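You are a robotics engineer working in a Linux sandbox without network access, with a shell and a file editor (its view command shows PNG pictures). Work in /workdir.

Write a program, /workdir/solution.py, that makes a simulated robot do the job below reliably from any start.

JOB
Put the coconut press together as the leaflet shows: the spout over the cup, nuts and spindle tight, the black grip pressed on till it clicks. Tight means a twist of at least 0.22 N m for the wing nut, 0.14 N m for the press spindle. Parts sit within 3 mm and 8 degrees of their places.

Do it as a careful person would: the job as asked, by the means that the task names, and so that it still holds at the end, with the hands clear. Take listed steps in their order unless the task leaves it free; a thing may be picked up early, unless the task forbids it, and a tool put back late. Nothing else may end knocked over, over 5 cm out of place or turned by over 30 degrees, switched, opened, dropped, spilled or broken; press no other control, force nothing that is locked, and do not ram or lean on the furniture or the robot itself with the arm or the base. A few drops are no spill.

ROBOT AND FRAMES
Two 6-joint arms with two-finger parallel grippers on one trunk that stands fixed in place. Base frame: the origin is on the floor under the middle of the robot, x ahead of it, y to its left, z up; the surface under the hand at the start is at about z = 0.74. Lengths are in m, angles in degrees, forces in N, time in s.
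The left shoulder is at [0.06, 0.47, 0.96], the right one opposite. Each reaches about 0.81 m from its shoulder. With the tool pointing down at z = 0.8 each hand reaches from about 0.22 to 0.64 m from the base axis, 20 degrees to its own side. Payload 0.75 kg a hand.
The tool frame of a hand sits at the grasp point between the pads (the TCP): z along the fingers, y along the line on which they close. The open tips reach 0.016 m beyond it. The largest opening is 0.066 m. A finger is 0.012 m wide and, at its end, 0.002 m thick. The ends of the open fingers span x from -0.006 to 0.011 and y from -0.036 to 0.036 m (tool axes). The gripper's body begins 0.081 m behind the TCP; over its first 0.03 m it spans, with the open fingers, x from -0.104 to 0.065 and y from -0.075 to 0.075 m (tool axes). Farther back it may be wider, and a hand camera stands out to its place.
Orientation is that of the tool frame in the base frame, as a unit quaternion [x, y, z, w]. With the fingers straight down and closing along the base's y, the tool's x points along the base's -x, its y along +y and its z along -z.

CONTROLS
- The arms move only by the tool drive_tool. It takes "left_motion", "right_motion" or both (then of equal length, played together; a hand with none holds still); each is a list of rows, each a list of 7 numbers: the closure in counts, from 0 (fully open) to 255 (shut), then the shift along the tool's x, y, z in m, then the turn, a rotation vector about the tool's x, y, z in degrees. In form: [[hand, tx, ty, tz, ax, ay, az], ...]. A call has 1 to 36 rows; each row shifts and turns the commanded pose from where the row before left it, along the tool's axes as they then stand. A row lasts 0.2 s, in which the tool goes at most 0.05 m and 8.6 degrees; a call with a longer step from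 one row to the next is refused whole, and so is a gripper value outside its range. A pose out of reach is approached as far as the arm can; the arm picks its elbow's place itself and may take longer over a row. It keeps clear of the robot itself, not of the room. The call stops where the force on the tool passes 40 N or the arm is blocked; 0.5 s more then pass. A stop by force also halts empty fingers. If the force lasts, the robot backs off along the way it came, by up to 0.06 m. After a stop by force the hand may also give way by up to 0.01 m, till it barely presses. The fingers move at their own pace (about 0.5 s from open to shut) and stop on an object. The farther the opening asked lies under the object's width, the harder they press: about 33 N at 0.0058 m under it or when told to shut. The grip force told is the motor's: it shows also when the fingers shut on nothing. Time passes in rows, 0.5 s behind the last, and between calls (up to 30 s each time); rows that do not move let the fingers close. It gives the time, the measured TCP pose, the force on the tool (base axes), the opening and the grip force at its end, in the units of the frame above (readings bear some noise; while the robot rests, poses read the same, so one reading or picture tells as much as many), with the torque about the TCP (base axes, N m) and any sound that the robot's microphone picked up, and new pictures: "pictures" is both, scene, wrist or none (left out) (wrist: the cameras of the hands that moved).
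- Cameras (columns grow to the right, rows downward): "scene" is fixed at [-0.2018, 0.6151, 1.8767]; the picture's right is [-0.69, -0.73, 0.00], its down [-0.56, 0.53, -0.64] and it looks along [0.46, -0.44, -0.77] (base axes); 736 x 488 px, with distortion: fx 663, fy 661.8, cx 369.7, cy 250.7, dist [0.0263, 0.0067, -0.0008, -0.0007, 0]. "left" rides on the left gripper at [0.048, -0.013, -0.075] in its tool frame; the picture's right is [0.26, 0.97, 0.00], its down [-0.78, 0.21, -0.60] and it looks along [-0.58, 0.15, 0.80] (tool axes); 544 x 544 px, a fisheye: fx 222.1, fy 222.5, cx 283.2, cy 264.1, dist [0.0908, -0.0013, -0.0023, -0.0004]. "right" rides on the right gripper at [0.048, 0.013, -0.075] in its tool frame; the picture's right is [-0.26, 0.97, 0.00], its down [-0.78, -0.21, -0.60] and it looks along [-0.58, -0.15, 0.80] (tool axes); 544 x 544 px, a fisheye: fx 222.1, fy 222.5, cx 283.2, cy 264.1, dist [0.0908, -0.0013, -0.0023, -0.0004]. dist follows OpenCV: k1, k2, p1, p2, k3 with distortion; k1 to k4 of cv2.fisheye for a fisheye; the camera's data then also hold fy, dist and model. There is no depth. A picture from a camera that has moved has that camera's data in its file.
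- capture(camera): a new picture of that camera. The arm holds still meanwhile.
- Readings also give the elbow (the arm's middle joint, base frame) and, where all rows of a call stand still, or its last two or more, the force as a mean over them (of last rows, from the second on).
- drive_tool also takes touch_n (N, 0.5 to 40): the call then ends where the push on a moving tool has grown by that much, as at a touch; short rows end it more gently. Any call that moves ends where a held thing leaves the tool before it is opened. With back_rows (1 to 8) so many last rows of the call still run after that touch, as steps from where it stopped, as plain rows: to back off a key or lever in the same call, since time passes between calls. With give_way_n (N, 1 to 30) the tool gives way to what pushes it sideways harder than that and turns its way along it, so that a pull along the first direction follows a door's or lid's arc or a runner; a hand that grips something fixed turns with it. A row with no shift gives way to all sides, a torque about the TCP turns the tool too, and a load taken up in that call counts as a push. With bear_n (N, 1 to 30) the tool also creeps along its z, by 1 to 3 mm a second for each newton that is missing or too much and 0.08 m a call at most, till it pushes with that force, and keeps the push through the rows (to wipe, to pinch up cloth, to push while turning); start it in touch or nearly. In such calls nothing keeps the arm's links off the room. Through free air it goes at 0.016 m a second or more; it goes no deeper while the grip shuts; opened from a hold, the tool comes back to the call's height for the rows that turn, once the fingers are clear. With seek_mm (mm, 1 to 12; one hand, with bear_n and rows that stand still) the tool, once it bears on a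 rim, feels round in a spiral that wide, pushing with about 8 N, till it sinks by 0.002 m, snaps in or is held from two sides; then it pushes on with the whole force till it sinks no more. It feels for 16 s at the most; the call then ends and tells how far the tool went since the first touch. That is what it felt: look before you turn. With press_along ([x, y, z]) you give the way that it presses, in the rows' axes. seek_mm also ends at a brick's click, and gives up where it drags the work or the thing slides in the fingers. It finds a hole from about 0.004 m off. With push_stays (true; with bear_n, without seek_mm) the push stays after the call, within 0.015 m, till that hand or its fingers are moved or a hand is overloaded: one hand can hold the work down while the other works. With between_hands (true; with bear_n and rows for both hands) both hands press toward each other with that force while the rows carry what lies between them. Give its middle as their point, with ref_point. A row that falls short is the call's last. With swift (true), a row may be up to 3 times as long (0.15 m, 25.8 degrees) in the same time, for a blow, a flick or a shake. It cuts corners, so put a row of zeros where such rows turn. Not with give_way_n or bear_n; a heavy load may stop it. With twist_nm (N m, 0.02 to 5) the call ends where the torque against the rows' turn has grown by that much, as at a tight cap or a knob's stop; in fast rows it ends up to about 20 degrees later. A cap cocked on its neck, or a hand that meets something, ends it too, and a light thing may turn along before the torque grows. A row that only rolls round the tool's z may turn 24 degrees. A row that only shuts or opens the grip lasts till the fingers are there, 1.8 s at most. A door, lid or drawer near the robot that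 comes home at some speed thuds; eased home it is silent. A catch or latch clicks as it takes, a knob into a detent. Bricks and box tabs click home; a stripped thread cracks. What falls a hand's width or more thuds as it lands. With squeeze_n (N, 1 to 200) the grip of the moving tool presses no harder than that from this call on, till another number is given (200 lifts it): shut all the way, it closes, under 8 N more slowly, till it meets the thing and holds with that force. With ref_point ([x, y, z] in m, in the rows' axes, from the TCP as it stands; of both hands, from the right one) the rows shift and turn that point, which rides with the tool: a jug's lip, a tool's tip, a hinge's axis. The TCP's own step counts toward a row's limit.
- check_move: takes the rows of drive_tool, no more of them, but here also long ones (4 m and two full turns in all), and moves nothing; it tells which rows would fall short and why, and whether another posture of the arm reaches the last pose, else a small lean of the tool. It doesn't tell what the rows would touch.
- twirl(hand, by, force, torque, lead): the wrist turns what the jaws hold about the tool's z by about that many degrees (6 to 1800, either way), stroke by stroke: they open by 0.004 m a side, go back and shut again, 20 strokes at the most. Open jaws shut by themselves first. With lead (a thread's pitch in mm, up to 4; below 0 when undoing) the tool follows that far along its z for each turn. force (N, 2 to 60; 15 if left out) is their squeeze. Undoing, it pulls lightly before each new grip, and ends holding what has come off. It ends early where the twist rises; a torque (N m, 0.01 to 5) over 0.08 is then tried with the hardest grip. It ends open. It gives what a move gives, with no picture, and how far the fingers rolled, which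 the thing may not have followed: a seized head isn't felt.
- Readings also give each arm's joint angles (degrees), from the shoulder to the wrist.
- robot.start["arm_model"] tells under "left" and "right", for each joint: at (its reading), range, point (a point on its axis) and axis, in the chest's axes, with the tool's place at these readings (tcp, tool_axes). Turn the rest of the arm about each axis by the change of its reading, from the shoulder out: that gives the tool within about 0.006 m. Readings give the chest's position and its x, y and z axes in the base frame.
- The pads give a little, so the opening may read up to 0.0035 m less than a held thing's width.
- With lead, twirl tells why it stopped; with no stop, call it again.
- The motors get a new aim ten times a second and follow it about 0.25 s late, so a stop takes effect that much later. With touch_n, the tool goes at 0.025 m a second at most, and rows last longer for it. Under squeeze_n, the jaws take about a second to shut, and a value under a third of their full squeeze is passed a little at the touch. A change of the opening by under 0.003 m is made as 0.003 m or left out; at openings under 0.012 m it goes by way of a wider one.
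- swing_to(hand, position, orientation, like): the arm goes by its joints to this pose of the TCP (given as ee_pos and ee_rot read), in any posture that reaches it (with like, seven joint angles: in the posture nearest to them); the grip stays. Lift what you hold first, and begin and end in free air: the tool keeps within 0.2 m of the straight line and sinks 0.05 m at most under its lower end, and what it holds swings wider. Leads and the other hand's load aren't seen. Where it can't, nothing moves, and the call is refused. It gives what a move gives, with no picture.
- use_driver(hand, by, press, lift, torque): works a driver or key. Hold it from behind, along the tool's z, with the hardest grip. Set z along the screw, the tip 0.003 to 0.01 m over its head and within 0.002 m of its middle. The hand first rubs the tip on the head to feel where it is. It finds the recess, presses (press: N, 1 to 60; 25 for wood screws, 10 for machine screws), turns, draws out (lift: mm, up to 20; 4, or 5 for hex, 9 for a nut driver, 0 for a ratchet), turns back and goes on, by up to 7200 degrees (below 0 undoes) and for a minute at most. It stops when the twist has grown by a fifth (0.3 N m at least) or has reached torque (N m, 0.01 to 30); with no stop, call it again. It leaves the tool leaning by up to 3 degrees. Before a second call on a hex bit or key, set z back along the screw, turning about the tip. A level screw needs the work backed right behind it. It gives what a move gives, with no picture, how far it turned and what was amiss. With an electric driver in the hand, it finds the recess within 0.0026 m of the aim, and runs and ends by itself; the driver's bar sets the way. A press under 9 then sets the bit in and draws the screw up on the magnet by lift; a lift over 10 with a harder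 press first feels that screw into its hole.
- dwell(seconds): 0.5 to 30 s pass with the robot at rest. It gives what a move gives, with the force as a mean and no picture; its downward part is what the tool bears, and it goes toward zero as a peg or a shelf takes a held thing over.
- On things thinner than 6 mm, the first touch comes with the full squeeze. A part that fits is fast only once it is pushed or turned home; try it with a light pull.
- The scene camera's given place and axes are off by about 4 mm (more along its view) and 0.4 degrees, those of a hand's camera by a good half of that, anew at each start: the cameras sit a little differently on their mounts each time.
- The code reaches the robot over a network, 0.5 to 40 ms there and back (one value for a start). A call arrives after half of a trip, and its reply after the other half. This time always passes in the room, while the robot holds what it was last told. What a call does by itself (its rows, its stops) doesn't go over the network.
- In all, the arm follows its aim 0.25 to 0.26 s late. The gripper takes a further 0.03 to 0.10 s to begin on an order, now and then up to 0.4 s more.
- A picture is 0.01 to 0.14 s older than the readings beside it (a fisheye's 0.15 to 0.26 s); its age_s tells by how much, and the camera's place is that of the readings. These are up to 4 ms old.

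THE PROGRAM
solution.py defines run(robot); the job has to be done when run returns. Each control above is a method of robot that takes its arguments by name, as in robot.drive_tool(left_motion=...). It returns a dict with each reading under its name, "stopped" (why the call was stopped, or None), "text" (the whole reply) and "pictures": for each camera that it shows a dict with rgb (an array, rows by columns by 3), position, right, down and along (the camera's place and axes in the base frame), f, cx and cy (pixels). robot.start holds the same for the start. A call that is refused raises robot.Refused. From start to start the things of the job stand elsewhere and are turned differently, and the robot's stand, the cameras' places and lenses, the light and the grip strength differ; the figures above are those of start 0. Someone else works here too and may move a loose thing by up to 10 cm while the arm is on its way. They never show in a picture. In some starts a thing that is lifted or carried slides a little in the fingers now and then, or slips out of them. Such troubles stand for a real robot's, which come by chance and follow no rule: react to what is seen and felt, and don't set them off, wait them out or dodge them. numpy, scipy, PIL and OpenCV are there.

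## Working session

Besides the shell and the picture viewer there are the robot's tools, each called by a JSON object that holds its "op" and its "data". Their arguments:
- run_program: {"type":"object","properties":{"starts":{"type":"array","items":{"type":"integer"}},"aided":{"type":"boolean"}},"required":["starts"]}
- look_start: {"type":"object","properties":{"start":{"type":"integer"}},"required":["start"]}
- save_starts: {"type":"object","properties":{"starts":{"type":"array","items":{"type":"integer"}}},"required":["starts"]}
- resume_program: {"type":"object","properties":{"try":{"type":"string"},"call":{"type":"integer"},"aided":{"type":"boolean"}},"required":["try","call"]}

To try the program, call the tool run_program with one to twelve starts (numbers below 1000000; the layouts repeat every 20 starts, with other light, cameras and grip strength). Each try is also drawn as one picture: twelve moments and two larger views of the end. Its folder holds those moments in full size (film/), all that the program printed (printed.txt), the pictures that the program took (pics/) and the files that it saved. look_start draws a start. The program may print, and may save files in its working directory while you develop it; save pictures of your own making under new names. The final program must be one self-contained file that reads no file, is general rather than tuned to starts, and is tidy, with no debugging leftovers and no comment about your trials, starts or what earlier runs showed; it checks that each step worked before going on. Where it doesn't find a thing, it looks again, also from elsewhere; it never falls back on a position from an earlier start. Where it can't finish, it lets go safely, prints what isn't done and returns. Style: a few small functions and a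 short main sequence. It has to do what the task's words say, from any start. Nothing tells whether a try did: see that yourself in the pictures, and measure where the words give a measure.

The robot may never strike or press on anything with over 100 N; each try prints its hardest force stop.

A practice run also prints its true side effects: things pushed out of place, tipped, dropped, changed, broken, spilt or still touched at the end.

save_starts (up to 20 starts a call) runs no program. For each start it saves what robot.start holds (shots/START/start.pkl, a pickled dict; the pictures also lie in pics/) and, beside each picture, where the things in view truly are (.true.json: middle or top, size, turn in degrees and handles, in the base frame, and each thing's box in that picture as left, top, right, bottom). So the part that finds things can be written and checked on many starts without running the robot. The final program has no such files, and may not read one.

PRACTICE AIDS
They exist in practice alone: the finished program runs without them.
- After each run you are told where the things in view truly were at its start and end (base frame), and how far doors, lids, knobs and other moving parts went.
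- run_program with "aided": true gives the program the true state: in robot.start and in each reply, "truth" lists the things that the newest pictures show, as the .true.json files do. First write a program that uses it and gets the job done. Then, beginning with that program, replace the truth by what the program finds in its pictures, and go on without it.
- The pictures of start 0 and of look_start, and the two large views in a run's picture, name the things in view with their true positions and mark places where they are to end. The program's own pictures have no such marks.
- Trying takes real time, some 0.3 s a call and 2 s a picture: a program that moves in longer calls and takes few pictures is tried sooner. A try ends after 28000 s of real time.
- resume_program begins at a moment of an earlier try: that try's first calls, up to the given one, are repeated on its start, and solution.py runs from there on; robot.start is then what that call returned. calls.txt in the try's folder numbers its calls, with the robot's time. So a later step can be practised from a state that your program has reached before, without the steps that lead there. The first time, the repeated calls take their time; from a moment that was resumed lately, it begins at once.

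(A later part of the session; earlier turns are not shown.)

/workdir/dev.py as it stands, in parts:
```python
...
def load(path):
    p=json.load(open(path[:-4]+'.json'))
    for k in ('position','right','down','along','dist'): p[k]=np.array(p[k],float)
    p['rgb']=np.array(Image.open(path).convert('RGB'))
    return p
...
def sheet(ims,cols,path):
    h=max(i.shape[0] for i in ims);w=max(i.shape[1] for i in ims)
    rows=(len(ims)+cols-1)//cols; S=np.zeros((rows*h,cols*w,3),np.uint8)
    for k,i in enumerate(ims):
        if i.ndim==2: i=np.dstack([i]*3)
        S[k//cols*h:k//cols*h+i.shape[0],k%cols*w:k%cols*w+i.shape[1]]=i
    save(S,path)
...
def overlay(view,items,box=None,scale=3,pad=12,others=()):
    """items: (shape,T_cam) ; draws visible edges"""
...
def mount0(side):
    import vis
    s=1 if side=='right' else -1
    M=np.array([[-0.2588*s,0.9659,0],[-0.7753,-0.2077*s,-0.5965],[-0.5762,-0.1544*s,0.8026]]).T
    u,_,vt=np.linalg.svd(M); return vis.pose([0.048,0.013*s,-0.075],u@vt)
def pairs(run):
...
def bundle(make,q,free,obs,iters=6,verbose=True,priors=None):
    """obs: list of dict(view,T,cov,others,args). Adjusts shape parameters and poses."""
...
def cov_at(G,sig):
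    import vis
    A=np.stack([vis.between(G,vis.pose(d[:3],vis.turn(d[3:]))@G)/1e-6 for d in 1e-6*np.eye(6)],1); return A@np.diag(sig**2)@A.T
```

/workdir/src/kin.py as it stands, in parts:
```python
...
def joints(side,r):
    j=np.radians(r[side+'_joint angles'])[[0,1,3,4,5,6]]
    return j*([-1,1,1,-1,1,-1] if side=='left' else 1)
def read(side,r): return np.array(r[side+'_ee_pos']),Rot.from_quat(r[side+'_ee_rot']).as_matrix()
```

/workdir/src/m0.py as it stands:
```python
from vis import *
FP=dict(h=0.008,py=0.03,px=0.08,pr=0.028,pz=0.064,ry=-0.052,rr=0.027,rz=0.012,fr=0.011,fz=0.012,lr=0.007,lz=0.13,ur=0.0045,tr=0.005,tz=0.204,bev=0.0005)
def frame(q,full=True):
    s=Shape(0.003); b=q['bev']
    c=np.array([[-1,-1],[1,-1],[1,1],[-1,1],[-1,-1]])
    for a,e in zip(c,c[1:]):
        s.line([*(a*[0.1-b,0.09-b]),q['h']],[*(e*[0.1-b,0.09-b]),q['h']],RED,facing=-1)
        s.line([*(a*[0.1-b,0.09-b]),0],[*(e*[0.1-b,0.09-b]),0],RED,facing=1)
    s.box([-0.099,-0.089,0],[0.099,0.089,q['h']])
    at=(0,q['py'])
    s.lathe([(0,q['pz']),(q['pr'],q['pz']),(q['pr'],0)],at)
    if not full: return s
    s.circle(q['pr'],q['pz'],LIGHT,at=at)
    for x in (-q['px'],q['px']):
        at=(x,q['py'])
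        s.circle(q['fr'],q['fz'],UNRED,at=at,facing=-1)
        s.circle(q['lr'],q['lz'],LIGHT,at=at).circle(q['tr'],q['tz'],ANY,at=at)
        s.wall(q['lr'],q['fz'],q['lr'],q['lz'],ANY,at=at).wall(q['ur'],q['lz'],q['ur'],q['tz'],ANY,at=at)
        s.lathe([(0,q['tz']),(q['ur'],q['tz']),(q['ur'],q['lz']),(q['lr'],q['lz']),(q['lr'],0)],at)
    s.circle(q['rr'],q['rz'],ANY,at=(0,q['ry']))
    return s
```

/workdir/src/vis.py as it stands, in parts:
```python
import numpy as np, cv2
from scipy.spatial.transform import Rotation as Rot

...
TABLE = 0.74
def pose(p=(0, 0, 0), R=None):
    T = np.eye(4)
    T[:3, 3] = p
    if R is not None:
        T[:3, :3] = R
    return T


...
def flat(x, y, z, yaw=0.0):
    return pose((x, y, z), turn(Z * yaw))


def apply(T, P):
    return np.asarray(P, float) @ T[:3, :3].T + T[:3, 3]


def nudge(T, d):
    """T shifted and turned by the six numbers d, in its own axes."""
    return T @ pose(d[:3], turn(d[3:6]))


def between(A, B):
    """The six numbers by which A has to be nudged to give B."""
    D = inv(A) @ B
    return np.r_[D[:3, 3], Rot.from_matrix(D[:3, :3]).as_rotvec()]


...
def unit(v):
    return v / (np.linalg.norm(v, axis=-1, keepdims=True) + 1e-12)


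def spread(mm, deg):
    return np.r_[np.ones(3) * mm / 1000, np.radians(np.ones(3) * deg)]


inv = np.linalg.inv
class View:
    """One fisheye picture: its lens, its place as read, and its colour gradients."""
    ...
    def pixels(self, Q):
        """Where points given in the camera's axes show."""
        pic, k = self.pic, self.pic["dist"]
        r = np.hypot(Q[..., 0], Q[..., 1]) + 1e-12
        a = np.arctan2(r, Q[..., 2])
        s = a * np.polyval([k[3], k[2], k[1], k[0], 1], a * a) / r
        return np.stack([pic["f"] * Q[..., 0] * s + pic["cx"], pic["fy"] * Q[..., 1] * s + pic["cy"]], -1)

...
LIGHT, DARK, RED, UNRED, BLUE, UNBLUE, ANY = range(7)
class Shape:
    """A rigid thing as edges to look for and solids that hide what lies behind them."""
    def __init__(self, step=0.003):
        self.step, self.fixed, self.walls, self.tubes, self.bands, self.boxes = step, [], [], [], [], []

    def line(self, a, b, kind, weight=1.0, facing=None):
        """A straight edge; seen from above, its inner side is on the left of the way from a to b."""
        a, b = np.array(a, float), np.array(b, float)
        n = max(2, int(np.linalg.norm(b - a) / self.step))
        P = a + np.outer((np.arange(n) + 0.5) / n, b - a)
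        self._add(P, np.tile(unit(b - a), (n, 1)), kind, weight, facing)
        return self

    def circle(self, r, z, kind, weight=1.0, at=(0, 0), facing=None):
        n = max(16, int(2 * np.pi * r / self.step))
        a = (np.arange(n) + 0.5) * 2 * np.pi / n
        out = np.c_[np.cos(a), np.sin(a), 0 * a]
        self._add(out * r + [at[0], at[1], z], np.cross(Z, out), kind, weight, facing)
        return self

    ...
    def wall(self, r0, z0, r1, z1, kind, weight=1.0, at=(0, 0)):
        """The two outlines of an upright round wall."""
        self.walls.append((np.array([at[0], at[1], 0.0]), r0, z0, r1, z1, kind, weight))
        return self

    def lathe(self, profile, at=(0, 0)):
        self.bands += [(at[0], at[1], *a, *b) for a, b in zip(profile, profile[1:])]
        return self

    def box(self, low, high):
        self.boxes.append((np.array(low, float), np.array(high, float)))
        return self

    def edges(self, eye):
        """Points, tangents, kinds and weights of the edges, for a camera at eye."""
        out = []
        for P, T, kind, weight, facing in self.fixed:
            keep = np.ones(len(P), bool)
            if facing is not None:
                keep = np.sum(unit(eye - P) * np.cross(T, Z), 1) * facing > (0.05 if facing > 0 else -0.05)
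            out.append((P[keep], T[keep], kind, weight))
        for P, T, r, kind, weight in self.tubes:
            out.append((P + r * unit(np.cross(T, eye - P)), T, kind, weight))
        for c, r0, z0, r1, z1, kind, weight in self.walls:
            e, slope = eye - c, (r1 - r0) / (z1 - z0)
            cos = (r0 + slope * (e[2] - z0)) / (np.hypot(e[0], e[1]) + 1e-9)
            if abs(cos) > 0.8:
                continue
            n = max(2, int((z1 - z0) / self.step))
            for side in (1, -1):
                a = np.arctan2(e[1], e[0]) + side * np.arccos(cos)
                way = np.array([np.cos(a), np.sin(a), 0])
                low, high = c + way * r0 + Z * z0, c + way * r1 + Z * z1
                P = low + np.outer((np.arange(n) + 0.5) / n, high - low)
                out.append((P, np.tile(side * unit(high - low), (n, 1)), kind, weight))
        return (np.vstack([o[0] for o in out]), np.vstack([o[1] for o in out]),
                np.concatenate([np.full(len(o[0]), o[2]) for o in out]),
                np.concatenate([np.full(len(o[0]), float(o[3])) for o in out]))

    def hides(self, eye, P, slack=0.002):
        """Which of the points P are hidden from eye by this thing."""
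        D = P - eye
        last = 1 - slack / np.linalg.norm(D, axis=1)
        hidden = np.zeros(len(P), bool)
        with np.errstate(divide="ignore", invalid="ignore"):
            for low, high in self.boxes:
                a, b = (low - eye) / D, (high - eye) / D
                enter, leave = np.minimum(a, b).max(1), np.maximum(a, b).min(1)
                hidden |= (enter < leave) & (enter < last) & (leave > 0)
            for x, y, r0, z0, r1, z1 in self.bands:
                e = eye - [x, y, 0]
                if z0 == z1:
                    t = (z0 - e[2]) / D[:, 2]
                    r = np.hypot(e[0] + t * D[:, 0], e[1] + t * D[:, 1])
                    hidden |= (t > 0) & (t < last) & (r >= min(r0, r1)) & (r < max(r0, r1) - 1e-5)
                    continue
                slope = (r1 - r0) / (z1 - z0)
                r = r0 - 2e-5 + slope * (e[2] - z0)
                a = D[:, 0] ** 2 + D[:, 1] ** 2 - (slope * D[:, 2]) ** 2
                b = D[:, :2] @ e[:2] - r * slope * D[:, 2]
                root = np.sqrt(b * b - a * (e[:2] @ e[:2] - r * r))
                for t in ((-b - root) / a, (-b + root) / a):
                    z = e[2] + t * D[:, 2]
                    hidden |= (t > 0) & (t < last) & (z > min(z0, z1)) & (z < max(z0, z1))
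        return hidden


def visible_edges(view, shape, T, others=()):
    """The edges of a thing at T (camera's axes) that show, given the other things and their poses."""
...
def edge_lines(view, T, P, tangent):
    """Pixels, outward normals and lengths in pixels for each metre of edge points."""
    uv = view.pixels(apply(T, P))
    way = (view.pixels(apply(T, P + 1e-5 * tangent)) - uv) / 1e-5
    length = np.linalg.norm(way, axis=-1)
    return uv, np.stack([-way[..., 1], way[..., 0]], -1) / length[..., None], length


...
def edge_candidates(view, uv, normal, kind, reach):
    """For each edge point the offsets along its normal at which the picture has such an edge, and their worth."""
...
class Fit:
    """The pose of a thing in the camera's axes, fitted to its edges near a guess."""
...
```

```bash
cd /workdir; cat > tmp/t1.py <<'EOF'
from dev import *
from vis import *
from kin import read
from scipy.optimize import least_squares
np.set_printoptions(suppress=True,precision=2,linewidth=200)
E=pairs('003_start0'); d='runs/003_start0/pics/'
for k,e in E.items():
    if 'right' in k: print(k,(between(mount0('right'),inv(pose(*read('right',e)))@View(load(d+k+'.png')).read)/spread(1,1))[:3],end=';')
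v=View(load(d+'164_right.png'))
O={'A':[(-.0659,512,146),(.0659,897,49),(-.0189,638,111),(.0189,752,82)],'B':[(-.0659,531,190),(.0659,901,100),(-.0189,652,150)],
'D':[(-.0659,488,238),(.0659,945,136),(-.0189,624,208)],'E':[(-.0659,420,634),(.0659,1137,552),(-.0189,594,638)],
's1':[(-.0659,213,577),(.0659,1291,445),(-.0189,419,589)],'s2':[(-.0659,302,632),(.0659,1229,533),(-.0189,501,647)],'s3':[(-.0659,374,673),(.0659,1181,592),(-.0189,562,684)],
'C':[(-.0659,462,650),(.0659,1128,585),(-.0189,624,655)],'k1':[(-.0659,200,470),(.0659,1265,310),(-.0189,400,455)],'k2':[(-.0659,290,330),(.0659,1130,155),(-.0189,480,292)],'k3':[(-.0659,147,420),(.0659,1310,270),(-.0189,347,380)]}
def res(x):
    M=pose([0,x[0],0])@mount0('right');r=[]
    for i,(k,o) in enumerate(O.items()):
        for g,a,b in o: r+=list(v.pixels(apply(inv(M),[x[1+3*i]+(x[-1] if g>0 else 0),g/2+np.sign(g)*x[2+3*i],x[3+3*i]]))-[30+a/2.8,180+b/2.8])
    return np.array(r)
s=least_squares(res,np.r_[0,np.tile([0,0,-0.01],len(O)),0],loss='soft_l1',x_scale=1e-3);print('\n',s.x[0]*1e3,s.x[-1]*1e3)
j=0
for i,k in enumerate(O): n=2*len(O[k]);print(k,s.x[1+3*i:4+3*i]*1e3,s.fun[j:j+n]);j+=n
EOF
PYTHONPATH=. python3 tmp/t1.py
```

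```text
Traceback (most recent call last):
  File "/workdir/tmp/t1.py", line 1, in <module>
    from dev import *
  File "/workdir/dev.py", line 1, in <module>
    import numpy as np, cv2, json, pickle
ModuleNotFoundError: No module named 'cv2'
```

```bash
cd /workdir; echo $PYTHONPATH; python3 - < tmp/t1.py
```

```text
134_right [ 0.71 -0.43 -0.19];135_right [1.   0.4  0.55];136_right [0.44 0.94 1.07];137_right [-0.42  1.41  1.17];139_right [-1.42  0.91  0.81];140_right [-0.21  1.3   1.16];141_right [0.6  1.07 0.72];142_right [ 1.19 -0.01 -0.11];144_right [ 0.52 -0.33 -0.47];145_right [-0.33 -0.71 -0.66];146_right [-0.97 -0.23 -0.17];147_right [-0.42 -0.69 -0.79];149_right [ 0.61 -0.48 -0.46];150_right [ 0.72 -0.34 -0.46];151_right [ 0.64 -0.38 -0.35];152_right [1.24 0.55 0.61];154_right [0.41 1.09 0.95];155_right [0.8  0.62 1.28];156_right [0.56 0.25 1.5 ];157_right [ 0.75 -0.5  -0.42];158_right [ 0.37 -0.41 -0.31];160_right [ 0.85 -0.12 -0.32];161_right [ 0.81 -0.43 -0.15];164_right [ 0.68 -0.38 -0.15];166_right [ 0.54 -0.65  0.02];167_right [ 0.69 -0.68  0.03];168_right [ 0.45 -0.59 -0.28];169_right [ 0.76 -0.39 -0.56];170_right [ 0.8  -0.47 -0.47];
 -0.050784476691914784 -0.9325840510260146
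A [ 9.03  0.23 18.65] [-0.54 -1.14 -0.35  1.34 -0.17 -1.02  0.53  0.98]
B [ 0.35  0.28 18.79] [-0.27 -2.39  0.27  0.16  0.45  0.79]
D [1.83 2.76 1.45] [-0.1  -0.22  1.25  0.9   0.63 -1.22]
E [-16.53   7.41 -52.94] [-0.1   0.27  0.75  0.02  0.9  -0.51]
s1 [ 12.76   7.81 -59.59] [ 0.03 -0.45  0.31  0.47  0.16 -0.22]
s2 [  0.85   7.74 -59.63] [-0.11  0.12  0.59  0.04  0.71 -0.33]
s3 [-10.34   7.27 -59.8 ] [-0.11 -0.06  0.74 -0.25  1.25  0.1 ]
C [-28.66   9.33 -51.49] [ 0.03  1.87 -1.65 -2.22 -0.85  0.42]
k1 [ 18.73   7.87 -52.61] [ 0.    0.43 -0.56 -2.2  -0.16  1.46]
k2 [ 18.13   8.3  -34.01] [ 0.11 -0.3  -0.62  1.35 -3.61 -0.34]
k3 [ 25.41   7.79 -52.55] [  0.16   0.78  -6.15 -18.22  -1.03   6.56]
```

```bash
cd /workdir; python3 - <<'EOF'
s=open('src/vis.py').read()
s=s.replace("from scipy.spatial.transform","from scipy.spatial import ConvexHull\nfrom scipy.spatial.transform")
s=s.replace("""self.step, self.fixed, self.walls, self.tubes, self.bands, self.boxes = step, [], [], [], [], []""",
"""self.step, self.fixed, self.walls, self.tubes, self.bands, self.hulls, self.creases = step, [], [], [], [], [], []""")
s=s.replace("""        self.boxes.append((np.array(low, float), np.array(high, float)))
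        return self
""","""        return self.hull([(x, y, z) for x in (low[0], high[0]) for y in (low[1], high[1]) for z in (low[2], high[2])])

    def hull(self, corners, kind=None, pairs=()):
        \"\"\"A convex solid; the edges between the given pairs of corners count where they are its outline.\"\"\"
        corners = np.array(corners, float)
        self.hulls.append(ConvexHull(corners).equations)
        for i, j in pairs:
            n = max(2, int(np.linalg.norm(corners[j] - corners[i]) / self.step))
            P = corners[i] + np.outer((np.arange(n) + 0.5) / n, corners[j] - corners[i])
            self.creases.append((P, corners, kind))
        return self
""")
s=s.replace("""        for P, T, r, kind, weight in self.tubes:""","""        for P, corners, kind in self.creases:
            way = unit(P[-1] - P[0])
            side = (corners - P[0]) @ unit(np.cross(way, eye - P[0]))
            if side.max() < 1e-4 or side.min() > -1e-4:
                out.append((P, np.tile(way * -np.sign(side.sum()), (len(P), 1)), kind, 1))
        for P, T, r, kind, weight in self.tubes:""")
s=s.replace("""            for low, high in self.boxes:
                a, b = (low - eye) / D, (high - eye) / D
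                enter, leave = np.minimum(a, b).max(1), np.maximum(a, b).min(1)
""","""            for faces in self.hulls:
                rate = D @ faces[:, :3].T
                t = -(faces[:, :3] @ eye + faces[:, 3] + 5e-5) / rate
                enter, leave = np.where(rate < 0, t, -np.inf).max(1), np.where(rate >= 0, t, np.inf).min(1)
""")
open('src/vis.py','w').write(s)
EOF
cat >> src/m0.py <<'EOF'
GP=dict(ax=0.009,bx=0.0003,ty=0.00025,tz=0.0187,oy=0.002,kx=0.0181,ky=0.0063,jx=0.0181,jy=0.018,cx=-0.028,cy=0.0078)
def fingers(q,gap):
    s=Shape(0.0012)
    for side in (1,-1):
        c=np.array([[q['ax'],q['ty'],q['tz']],[q['bx'],q['ty'],q['tz']],[q['ax'],q['oy'],q['tz']],[q['bx'],q['oy'],q['tz']],
           [(q['kx']+q['ax'])/2,(q['ky']+q['ty'])/2,(q['tz']-0.034)/2],[(q['jx']+q['ax'])/2,(q['jy']+q['oy'])/2,(q['tz']-0.034)/2],[q['cx'],q['cy'],-0.048],[q['cx'],0.012,-0.048]])
        s.hull((c+[0,gap/2,0])*[1,side,1],DARK,[(0,1),(0,2),(0,4),(2,5),(1,6)])
    return s
EOF
python3 - <<'EOF'
from dev import *
from vis import *
from m0 import *
np.set_printoptions(suppress=True,precision=2,linewidth=200)
E=pairs('003_start0'); d='runs/003_start0/pics/'
obs=[]
for k,e in E.items():
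    if e['tag']=='grip' and e['g']<250:
        side=k.split('_')[1]; obs.append(dict(view=View(load(d+k+'.png')),side=side,args=(e[side+'_finger_gap'],)))
n0=len(obs)
for i in range(20):
    for side in ['left','right']: obs.append(dict(view=View(load(f'shots/{i}/pics/000_{side}.png')),side=side,args=(0.0659,)))
for o in obs:
    G=inv(mount0(o['side'])); o['cov']=cov_at(G,spread(2.5,0.3)); o['T']=Fit(o['view'],fingers(GP,*o['args']),G,o['cov']).T
q=bundle(fingers,GP,['bx','ty','oy','kx','ky','jx','jy','cx','cy'],obs,8)
D=np.array([np.r_[inv(o['T'])[:3,3]-mount0(o['side'])[:3,3],between(mount0(o['side']),inv(o['T']))[3:]]/spread(1,1) for o in obs])
print(D[:n0]); print(D[n0:].mean(0),D[n0:].std(0)); print(np.round([o['fit'].score for o in obs],2))
print(q)
sheet([overlay(o['view'],[(fingers(q,*o['args']),o['T'])],(130,180,460,420),1.6) for o in obs[0:4:3]+obs[n0+4:n0+8]],3,'tmp/a.png')
EOF
```

```text
score 0.802 {'bx': '-1.00~0.06', 'ty': '0.44~0.07', 'oy': '2.14~0.15', 'kx': '18.10~2.00', 'ky': '6.30~2.00', 'jx': '18.09~0.27', 'jy': '25.89~0.84', 'cx': '-27.27~0.20', 'cy': '7.41~0.10'}
[[ -1.19   0.77  -1.7    1.1   -0.33  -0.4 ]
 [ -0.82   1.06  -2.1    0.95  -0.43  -0.37]
 [ -2.11  -3.03   3.44   1.07   1.    -1.27]
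 [  0.83   1.29  -4.45   0.59  -0.3   -0.34]
 [  3.36   2.07 -11.22   0.68  -0.27  -0.26]
 [ -3.24  -0.39   0.84   1.4    0.42   0.5 ]
 [ -2.34  -0.86  -1.19   1.31   0.5    0.4 ]]
[-1.4  -0.03  0.67  1.14  0.09  0.03] [1.76 1.83 2.51 0.16 0.45 0.48]
[0.89 0.83 0.81 0.86 0.9  0.62 0.71 0.73 0.93 0.8  0.93 0.58 0.93 0.68 0.84 0.73 0.92 0.68 0.91 0.78 0.84 0.78 0.89 0.7  0.94 0.65 0.81 0.75 0.77 0.74 0.94 0.71 0.93 0.71 0.95 0.65 0.85 0.68 0.95
 0.67 0.85 0.73 0.9  0.83 0.94 0.63 0.85]
{'ax': 0.009, 'bx': np.float64(-0.0009957332423851134), 'ty': np.float64(0.0004382506698360679), 'tz': 0.0187, 'oy': np.float64(0.0021384305068808587), 'kx': np.float64(0.0181), 'ky': np.float64(0.0063), 'jx': np.float64(0.018086225837766527), 'jy': np.float64(0.02589452910830297), 'cx': np.float64(-0.027267171628884434), 'cy': np.float64(0.007413705023311496)}
```

View /workdir/tmp/a.png

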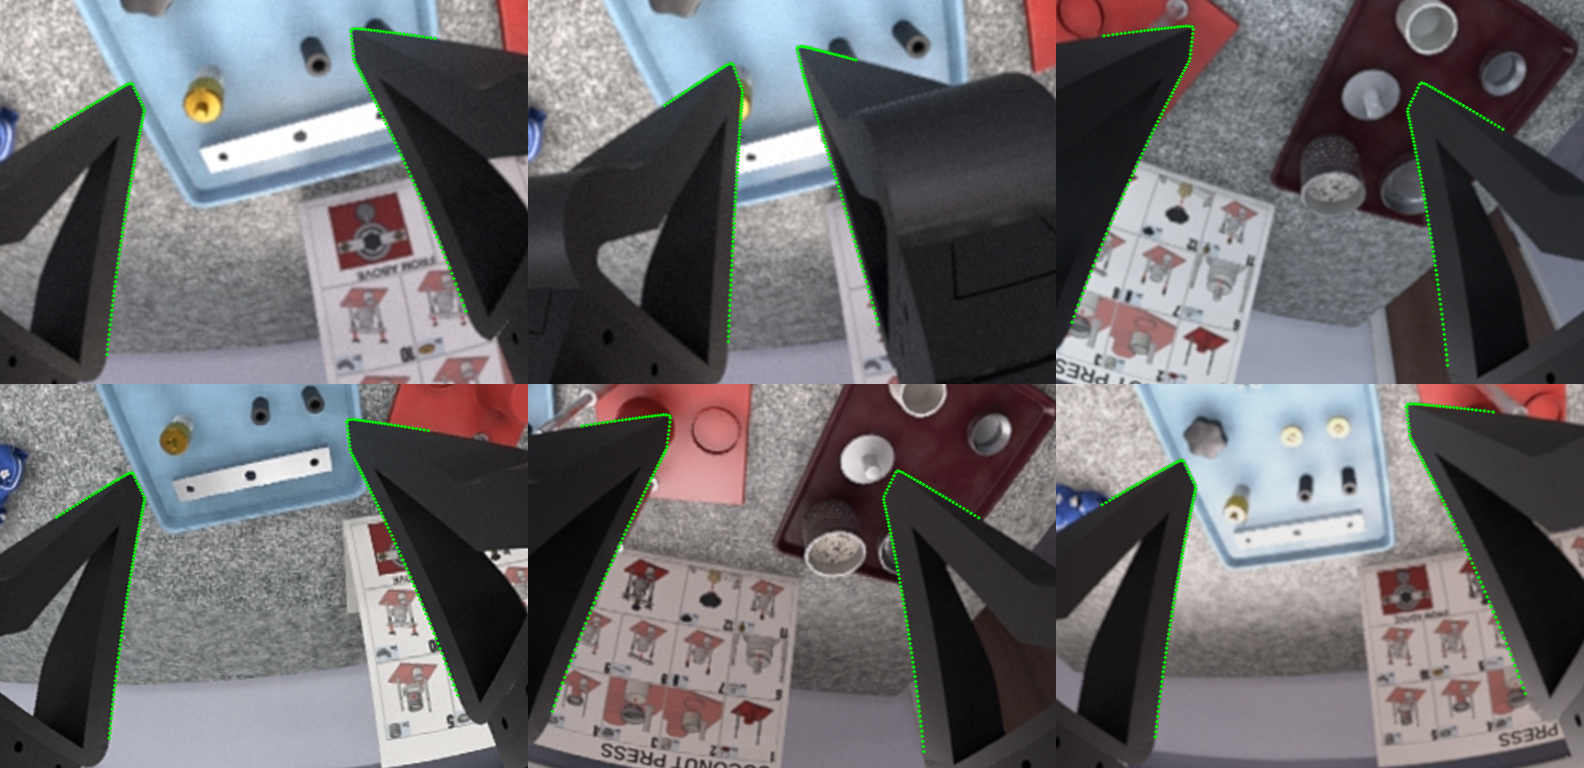

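```bash
cd /workdir; cat >> dev.py <<'EOF'
def bundle(make,q,free,obs,iters=6,verbose=True,qsig=0.003):
    """obs: dicts(view,T,G(prior mean),cov,others,args,group). Shared poses within a group, anchored priors."""
    import vis
    from scipy.spatial import cKDTree
    q=dict(q);q0=dict(q);nq=len(free)
    groups={}
    for i,o in enumerate(obs): groups.setdefault(o.get('group',('own',i)),[]).append(o); o.setdefault('G',o['T'])
    for it in range(iters):
        H=np.eye(nq)/qsig**2;g=np.array([q0[k]-q[k] for k in free])/qsig**2;sc=[];back=[]
        for os_ in groups.values():
            o=os_[0];T=o['T'];C=o['cov'] if np.ndim(o['cov'])==2 else np.diag(o['cov']**2)
            A=np.linalg.inv(C+1e-16*np.eye(6));a=A@vis.between(T,o['G']);B=np.zeros((6,nq))
            for o in os_:
                args=o.get('args',()); sh=make(q,*args); v=o['view']
                P,tan,kind,w=vis.visible_edges(v,sh,T,o.get('others',()))
                if len(P)<5: continue
                uv,n,ln=vis.edge_lines(v,T,P,tan); w=w*np.minimum(1,ln*sh.step/3)
                off,worth=vis.edge_candidates(v,uv,n,kind,6); width=max(0.7,3*0.7**it)
                pull=worth/(1+(off/(1.5*width))**2)**2; k=pull.argmax(1); r=off[np.arange(len(k)),k]; m=pull.max(1); r[m<1e-6]=0
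                hold=m*w*min(1,60/w.sum())/0.25/max(1,width)**2; o['score']=np.sum(m*w)/w.sum(); sc.append(o['score']); o['res']=(P,r,m)
                eye=vis.inv(T)[:3,3];P0=sh.edges(eye)[0];idx=cKDTree(P0).query(P)[1]; Jq=[]
                for k in free:
                    q2=dict(q);q2[k]+=1e-6;P1=make(q2,*args).edges(eye)[0]
                    if len(P1)!=len(P0):
                        q2[k]-=2e-6;P1=make(q2,*args).edges(eye)[0]; P1=2*P0-P1 if len(P1)==len(P0) else P0
                    Jq.append(np.sum((v.pixels(vis.apply(T,P+(P1-P0)[idx]))-uv)*n,1)/1e-6)
                Jq=np.array(Jq).T.reshape(len(P),nq)
                Jp=np.stack([np.sum((v.pixels(vis.apply(vis.nudge(T,d),P))-uv)*n,1)/1e-6 for d in 1e-6*np.eye(6)],1)
                A+=Jp.T@(hold[:,None]*Jp);B+=Jp.T@(hold[:,None]*Jq);a+=Jp.T@(hold*r);H+=Jq.T@(hold[:,None]*Jq);g+=Jq.T@(hold*r)
            K=np.linalg.solve(A,B).T;H-=K@B;g-=K@a;back.append((os_,A,B,a))
        d=np.linalg.solve(H,g)
        for k,x in zip(free,d): q[k]+=float(x)
        for os_,A,B,a in back:
            T=vis.nudge(os_[0]['T'],np.linalg.solve(A,a-B@d))
            for o in os_: o['T']=T
    if verbose: print('score',np.round(np.mean(sc),3),' '.join('%s=%.2f~%.2f'%(k,q[k]*1e3,s*1e3) for k,s in zip(free,np.sqrt(np.diag(np.linalg.inv(H))))))
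    return q
EOF
python3 - <<'EOF'
from dev import *
from vis import *
from m0 import *
np.set_printoptions(suppress=True,precision=2,linewidth=200)
E=pairs('003_start0'); d='runs/003_start0/pics/'
obs=[]
GP.update(bx=-0.001,jy=0.026)
for k,e in E.items():
    if e['tag']=='grip' and e['g']<250:
        side=k.split('_')[1]; obs.append(dict(view=View(load(d+k+'.png')),side=side,args=(e[side+'_finger_gap'],),group=side))
n0=len(obs)
for i in range(20):
    for side in ['left','right']: obs.append(dict(view=View(load(f'shots/{i}/pics/000_{side}.png')),side=side,args=(0.0659,)))
for o in obs:
    o['G']=G=inv(mount0(o['side'])); o['cov']=cov_at(G,spread(1.6,0.2)); o['T']=Fit(o['view'],fingers(GP,*o['args']),G,cov_at(G,spread(2.5,0.3))).T
q=bundle(fingers,GP,['ax','tz','bx','ty','oy','jx','jy','cx','cy'],obs,14,qsig=0.01)
D=np.array([np.r_[inv(o['T'])[:3,3]-mount0(o['side'])[:3,3],between(mount0(o['side']),inv(o['T']))[3:]]/spread(1,1) for o in obs])
print(D[[0,n0-1]]); print(D[n0:].mean(0),D[n0:].std(0)); print(np.round([o['score'] for o in obs],2))
for o in obs[:n0]:
    P,r,m=o['res']; print(o['args'],[round(float(np.average(r[s],weights=m[s]+1e-9)),2) for sg in (1,-1) for s in [(P[:,1]*sg>0)&(P[:,0]>0.005),(P[:,1]*sg>0)&(P[:,0]<0.005)&(P[:,2]>-0.01),(P[:,1]*sg>0)&(P[:,0]<0.005)&(P[:,2]<-0.01)] if s.any()])
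print(D[n0:,:3].T)
EOF
```

```text
score 0.798 ax=8.82~0.26 tz=16.39~0.28 bx=-1.12~0.26 ty=0.12~0.04 oy=1.76~0.14 jx=19.03~0.34 jy=23.14~0.75 cx=-24.21~0.28 cy=6.44~0.06
[[ 0.18  0.31 -2.39  0.05  0.07 -0.18]
 [-1.61 -0.18  0.3   0.08  0.1   0.18]]
[ 0.03  0.13  0.06 -0.03  0.03  0.03] [1.83 1.47 2.29 0.08 0.07 0.17]
[0.89 0.82 0.82 0.82 0.87 0.6  0.65 0.72 0.93 0.79 0.93 0.58 0.92 0.68 0.86 0.71 0.92 0.67 0.91 0.77 0.83 0.78 0.9  0.69 0.94 0.65 0.86 0.76 0.78 0.72 0.94 0.7  0.93 0.72 0.94 0.65 0.85 0.69 0.95
 0.66 0.87 0.72 0.9  0.83 0.93 0.62 0.85]
(0.0659,) [0.03, -0.08, 0.02, -0.03, -0.07, -0.08]
(0.05,) [0.05, 0.02, 0.16, 0.01, -0.01, -0.05]
(0.0351,) [0.12, 0.18, 0.25, -0.11, 0.12, 0.04]
(0.0189,) [0.05, 0.01, -0.25, -0.09, -0.06, -0.16]
(0.01,) [0.05, 0.11, -0.28, -0.15, 0.14, -0.07]
(0.0659,) [0.07, -0.06, -0.2, -0.1, -0.06, -0.16]
(0.0351,) [0.11, 0.23, 0.08, 0.19, 0.34, 0.17]
[[-1.7   0.22 -0.24  0.59 -1.83  2.35 -1.03 -2.51 -2.79  1.87  0.99  0.94 -0.42 -1.07  2.9   0.46 -2.73  0.32 -2.44  3.76  3.33  0.48 -0.37  3.1   1.19  0.37  2.03 -1.3  -2.09  3.48 -2.84 -0.96
  -2.7  -0.52  0.12 -0.44  0.99  0.4  -0.77  0.18]
 [-0.2   0.42 -0.57  0.43 -0.26  1.32 -1.72  0.56  0.86  2.64 -1.11  0.33 -2.27 -0.91 -0.21 -1.07 -3.89  0.15  1.11 -0.91  1.64 -1.61 -1.17 -0.75  1.58  0.59 -1.01  0.37 -0.69  0.38  1.84 -0.79
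   3.23  0.74  0.17  3.42  1.98 -1.27 -0.02  1.92]
 [ 0.8  -2.15 -2.02 -1.67  1.44 -3.23  1.59 -1.18  6.5  -0.26 -0.06  0.04  4.59  3.19 -3.95 -1.89 -1.03  0.02  3.96 -2.4  -1.07  2.54 -0.72 -2.18 -2.19 -1.31 -0.49  0.39  2.55 -0.28  3.57  2.05
   1.08 -1.74 -1.47  0.78 -3.81  1.24  0.32  0.68]]
```

```bash
cd /workdir; cat > src/models.py <<'EOF'
from vis import *

def finger_outline(gap):
    shape = Shape(0.0012)
    corners = np.array([(8.8, 0.12, 16.4), (-1.1, 0.12, 16.4), (8.8, 1.76, 16.4), (-1.1, 1.76, 16.4),
                        (13.5, 3.2, -8.8), (13.9, 12.45, -8.8), (-24.2, 6.44, -48), (-24.2, 12, -48)]) / 1000
    for side in (1, -1):
        shape.hull((corners + Y * gap / 2) * [1, side, 1], DARK, [(0, 1), (0, 2), (0, 4), (2, 5), (1, 6)])
    return shape


def finger_bulk(gap):
    shape = Shape()
    blade = [(9.7, -0.7, 17), (-2, -0.7, 17), (9.7, 2.6, 17), (-2, 2.6, 17), (20, 5, -34), (20, 25, -34), (-26, 5.6, -50), (-26, 14, -50)]
    knuckle = [(x, y, z) for y in (5.5, 25) for x, z in ((19, -33), (25, -44), (26, -56), (-24, -50), (-24, -75), (24, -75))]
    for side in (1, -1):
        for part in (blade, knuckle):
            shape.hull((np.array(part) / 1000 + Y * gap / 2) * [1, side, 1])
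    return shape
EOF
cat >> dev.py <<'EOF'
def mount_of(run,side,start=None):
    import vis,models
    v=vis.View(load(f'/workdir/runs/{run}/pics/000_{side}.png')); G=vis.inv(mount0(side))
    return vis.inv(vis.Fit(v,models.finger_outline(0.0659),G,cov_at(G,vis.spread(2.5,0.2))).T)
EOF
cat > src/m0.py <<'EOF'
from vis import *
FP=dict(h=0.008,py=0.03,px=0.078,pr=0.029,pz=0.066,ry=-0.052,rr=0.0275,ri=0.0255,rz=0.012,fr=0.011,fz=0.012,lr=0.007,lz=0.13,ur=0.004,tr=0.004,cr=0.003,cz=0.202,tz=0.204,bev=0.0005,br=0.031,bz=0.025,low=0.0005,b2=0.0)
def frame(q,full=True):
    s=Shape(0.003); b=q['bev'];b2=q['b2']
    c=np.array([[-1,-1],[1,-1],[1,1],[-1,1],[-1,-1]])
    for a,e in zip(c,c[1:]):
        s.line([*(a*[0.1-b,0.09-b]),q['h']],[*(e*[0.1-b,0.09-b]),q['h']],RED,facing=-1)
        s.line([*(a*[0.1-b2,0.09-b2]),q['low']],[*(e*[0.1-b2,0.09-b2]),q['low']],RED,facing=1)
    at=(0,q['py'])
    s.lathe([(0,q['pz']),(q['pr'],q['pz']),(q['pr'],0)],at)
    if not full: return s
    s.circle(q['pr'],q['pz'],LIGHT,at=at)
    s.step=0.0015
    for x in (-q['px'],q['px']):
        at=(x,q['py'])
        s.circle(q['fr'],q['fz'],UNRED,at=at)
        s.circle(q['lr'],q['lz'],LIGHT,at=at).circle(q['cr'],q['tz'],LIGHT,at=at)
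        s.wall(q['lr'],q['fz'],q['lr'],q['lz'],ANY,0.5,at=at).wall(q['ur'],q['lz'],q['ur'],0.185,ANY,0.5,at=at).wall(q['tr'],0.185,q['tr'],0.202,ANY,at=at)
        s.lathe([(0,q['tz']),(q['cr'],q['tz']),(q['ur'],0.202),(q['ur'],q['lz']),(q['lr'],q['lz']),(q['lr'],0)],at)
    s.circle(q['ri'],q['rz'],DARK,at=(0,q['ry']),facing=-1).circle(q['rr'],q['rz'],LIGHT,at=(0,q['ry']),facing=1)
    s.step=0.003
    return s
EOF
python3 - <<'EOF'
from dev import *
from vis import *
from m0 import *
from models import *
from kin import read,joints
np.set_printoptions(suppress=True,precision=2,linewidth=200)
E=pairs('003_start0'); d='runs/003_start0/pics/'
M={s:mount_of('003_start0',s) for s in ['left','right']}
W=flat(0.437,-0.037,TABLE,np.radians(-169));obs=[]
for k,e in E.items():
    if e['tag'] in('grip','leaflet'): continue
    side=k.split('_')[1];v=View(load(d+k+'.png'));G=inv(pose(*read(side,e))@M[side])@W
    oth=[(finger_bulk(0.0659),inv(M[side]))]
    F=Fit(v,frame(FP,False),G,cov_at(G,spread(8,3)),oth)
    obs.append(dict(view=v,T=F.T,G=G,cov=cov_at(G,spread(8,3)),others=oth,k=k,e=e,side=side))
q=bundle(frame,FP,['h','py','px','pr','pz','ry','rr','ri','rz','fr','fz','lr','lz','ur','tr','cr','bev','low'],obs,14)
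for o in obs:
    Tt=W@inv(o['T'])@inv(M[o['side']]);Tr=pose(*read(o['side'],o['e']))
    print(o['k'],round(o['score'],2),(Tt[:3,3]-Tr[:3,3])*1e3,Rot.from_matrix(Tt[:3,:3]@Tr[:3,:3].T).as_rotvec(degrees=True),np.degrees(joints(o['side'],o['e'])).round(0))
pickle.dump([(o['k'],o['side'],W@inv(o['T']),o['e']) for o in obs],open('tmp/true3.pkl','wb'))
sheet([overlay(o['view'],[(frame(q),o['T'])],scale=600,others=o['others']) for o in obs if o['k'][:3] in ['134','137','151','155','157','175']],3,'tmp/a.png')
EOF
```

```text
score 0.719 h=8.15~0.60 py=30.14~0.12 px=75.75~0.21 pr=27.98~0.10 pz=71.11~0.42 ry=-53.71~0.18 rr=27.98~0.14 ri=26.97~0.15 rz=15.63~0.62 fr=11.63~0.07 fz=13.96~0.57 lr=7.11~0.05 lz=133.84~0.28 ur=3.86~0.08 tr=4.07~0.08 cr=3.15~0.06 bev=-0.44~0.27 low=4.58~1.06
134_right 0.77 [ 2.43 -6.98  0.03] [-1.54  1.59 -0.47] [49. 27. 65.  0. 88. 49.]
135_right 0.75 [ 2.52 -6.79  0.1 ] [-1.4   1.65 -0.43] [49. 27. 64.  0. 88.  4.]
136_right 0.74 [ 2.61 -7.23  0.28] [-1.36  1.88 -0.39] [ 49.  27.  64.   0.  88. -41.]
137_right 0.7 [ 2.93 -7.55  0.45] [-1.43  2.06 -0.38] [ 49.  27.  64.   0.  88. -86.]
139_right 0.73 [ 3.06 -7.4   0.56] [-1.64  1.95 -0.39] [  49.   27.   64.    0.   88. -131.]
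140_right 0.72 [ 2.83 -7.53  0.4 ] [-1.47  1.89 -0.37] [ 49.  27.  64.  -0.  88. -86.]
141_right 0.73 [ 2.32 -7.31  0.27] [-1.35  1.94 -0.38] [ 49.  27.  64.  -0.  88. -41.]
142_right 0.75 [ 2.23 -6.95  0.28] [-1.4   1.68 -0.51] [49. 27. 64. -0. 88.  4.]
144_right 0.77 [ 2.34 -6.98  0.22] [-1.44  1.63 -0.53] [49. 27. 64. -0. 88. 49.]
145_right 0.76 [ 2.55 -7.19  0.3 ] [-1.66  1.71 -0.42] [49. 27. 65. -0. 88. 94.]
146_right 0.71 [ 3.21 -7.15  0.53] [-1.6   1.89 -0.59] [ 49.  27.  65.  -0.  88. 139.]
147_right 0.76 [ 2.65 -7.08  0.4 ] [-1.54  1.6  -0.47] [49. 27. 65. -0. 88. 94.]
149_right 0.78 [ 2.55 -7.12  0.04] [-1.53  1.63 -0.47] [49. 27. 65. -0. 88. 50.]
150_right 0.73 [ 3.14 -8.21 -0.27] [-1.88  1.35 -0.45] [60. 27. 67. -0. 87. 60.]
151_right 0.84 [ 1.91 -7.52 -0.98] [-1.56  1.53 -0.5 ] [ 49.   3. 101.  -0.  77.  49.]
152_right 0.72 [ 2.04 -5.83  0.84] [-0.88  2.02 -0.54] [ 35.  24.  71.   0.  86. -25.]
154_right 0.65 [ 2.52 -6.06 -0.24] [-0.94  2.2  -0.69] [ 35.  27.  81.   0.  71. -55.]
155_right 0.63 [ 1.79 -4.91 -0.92] [-0.74  2.48  0.08] [ 32.  23.  94.  20.  56. -68.]
156_right 0.65 [ 1.77 -4.85  0.74] [-0.46  2.39  0.25] [ 29.  14.  87.  19.  71. -66.]
157_right 0.74 [ 2.91 -5.9  -2.09] [-1.33  1.9  -0.42] [48. 33. 58. -1. 70. 48.]
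158_right 0.77 [ 3.2  -5.78 -2.32] [-1.04  2.14 -0.8 ] [42. 35. 53. -5. 68. 43.]
173_left 0.78 [-5.78 -5.48  2.1 ] [-1.88 -1.52  0.25] [-51.  24.  70.  -0.  86. -51.]
174_left 0.69 [-4.98 -4.73  2.86] [-1.48 -1.64  0.28] [-46.  26.  66.  -0.  88.  14.]
175_left 0.61 [-5.72 -5.87  1.62] [-1.32 -1.88  0.47] [-44.  35.  76.  -0.  69.  46.]
176_left 0.49 [-4.45 -6.58  2.12] [-0.19 -1.98  0.79] [-42.  38.  85. -22.  45.  62.]
```

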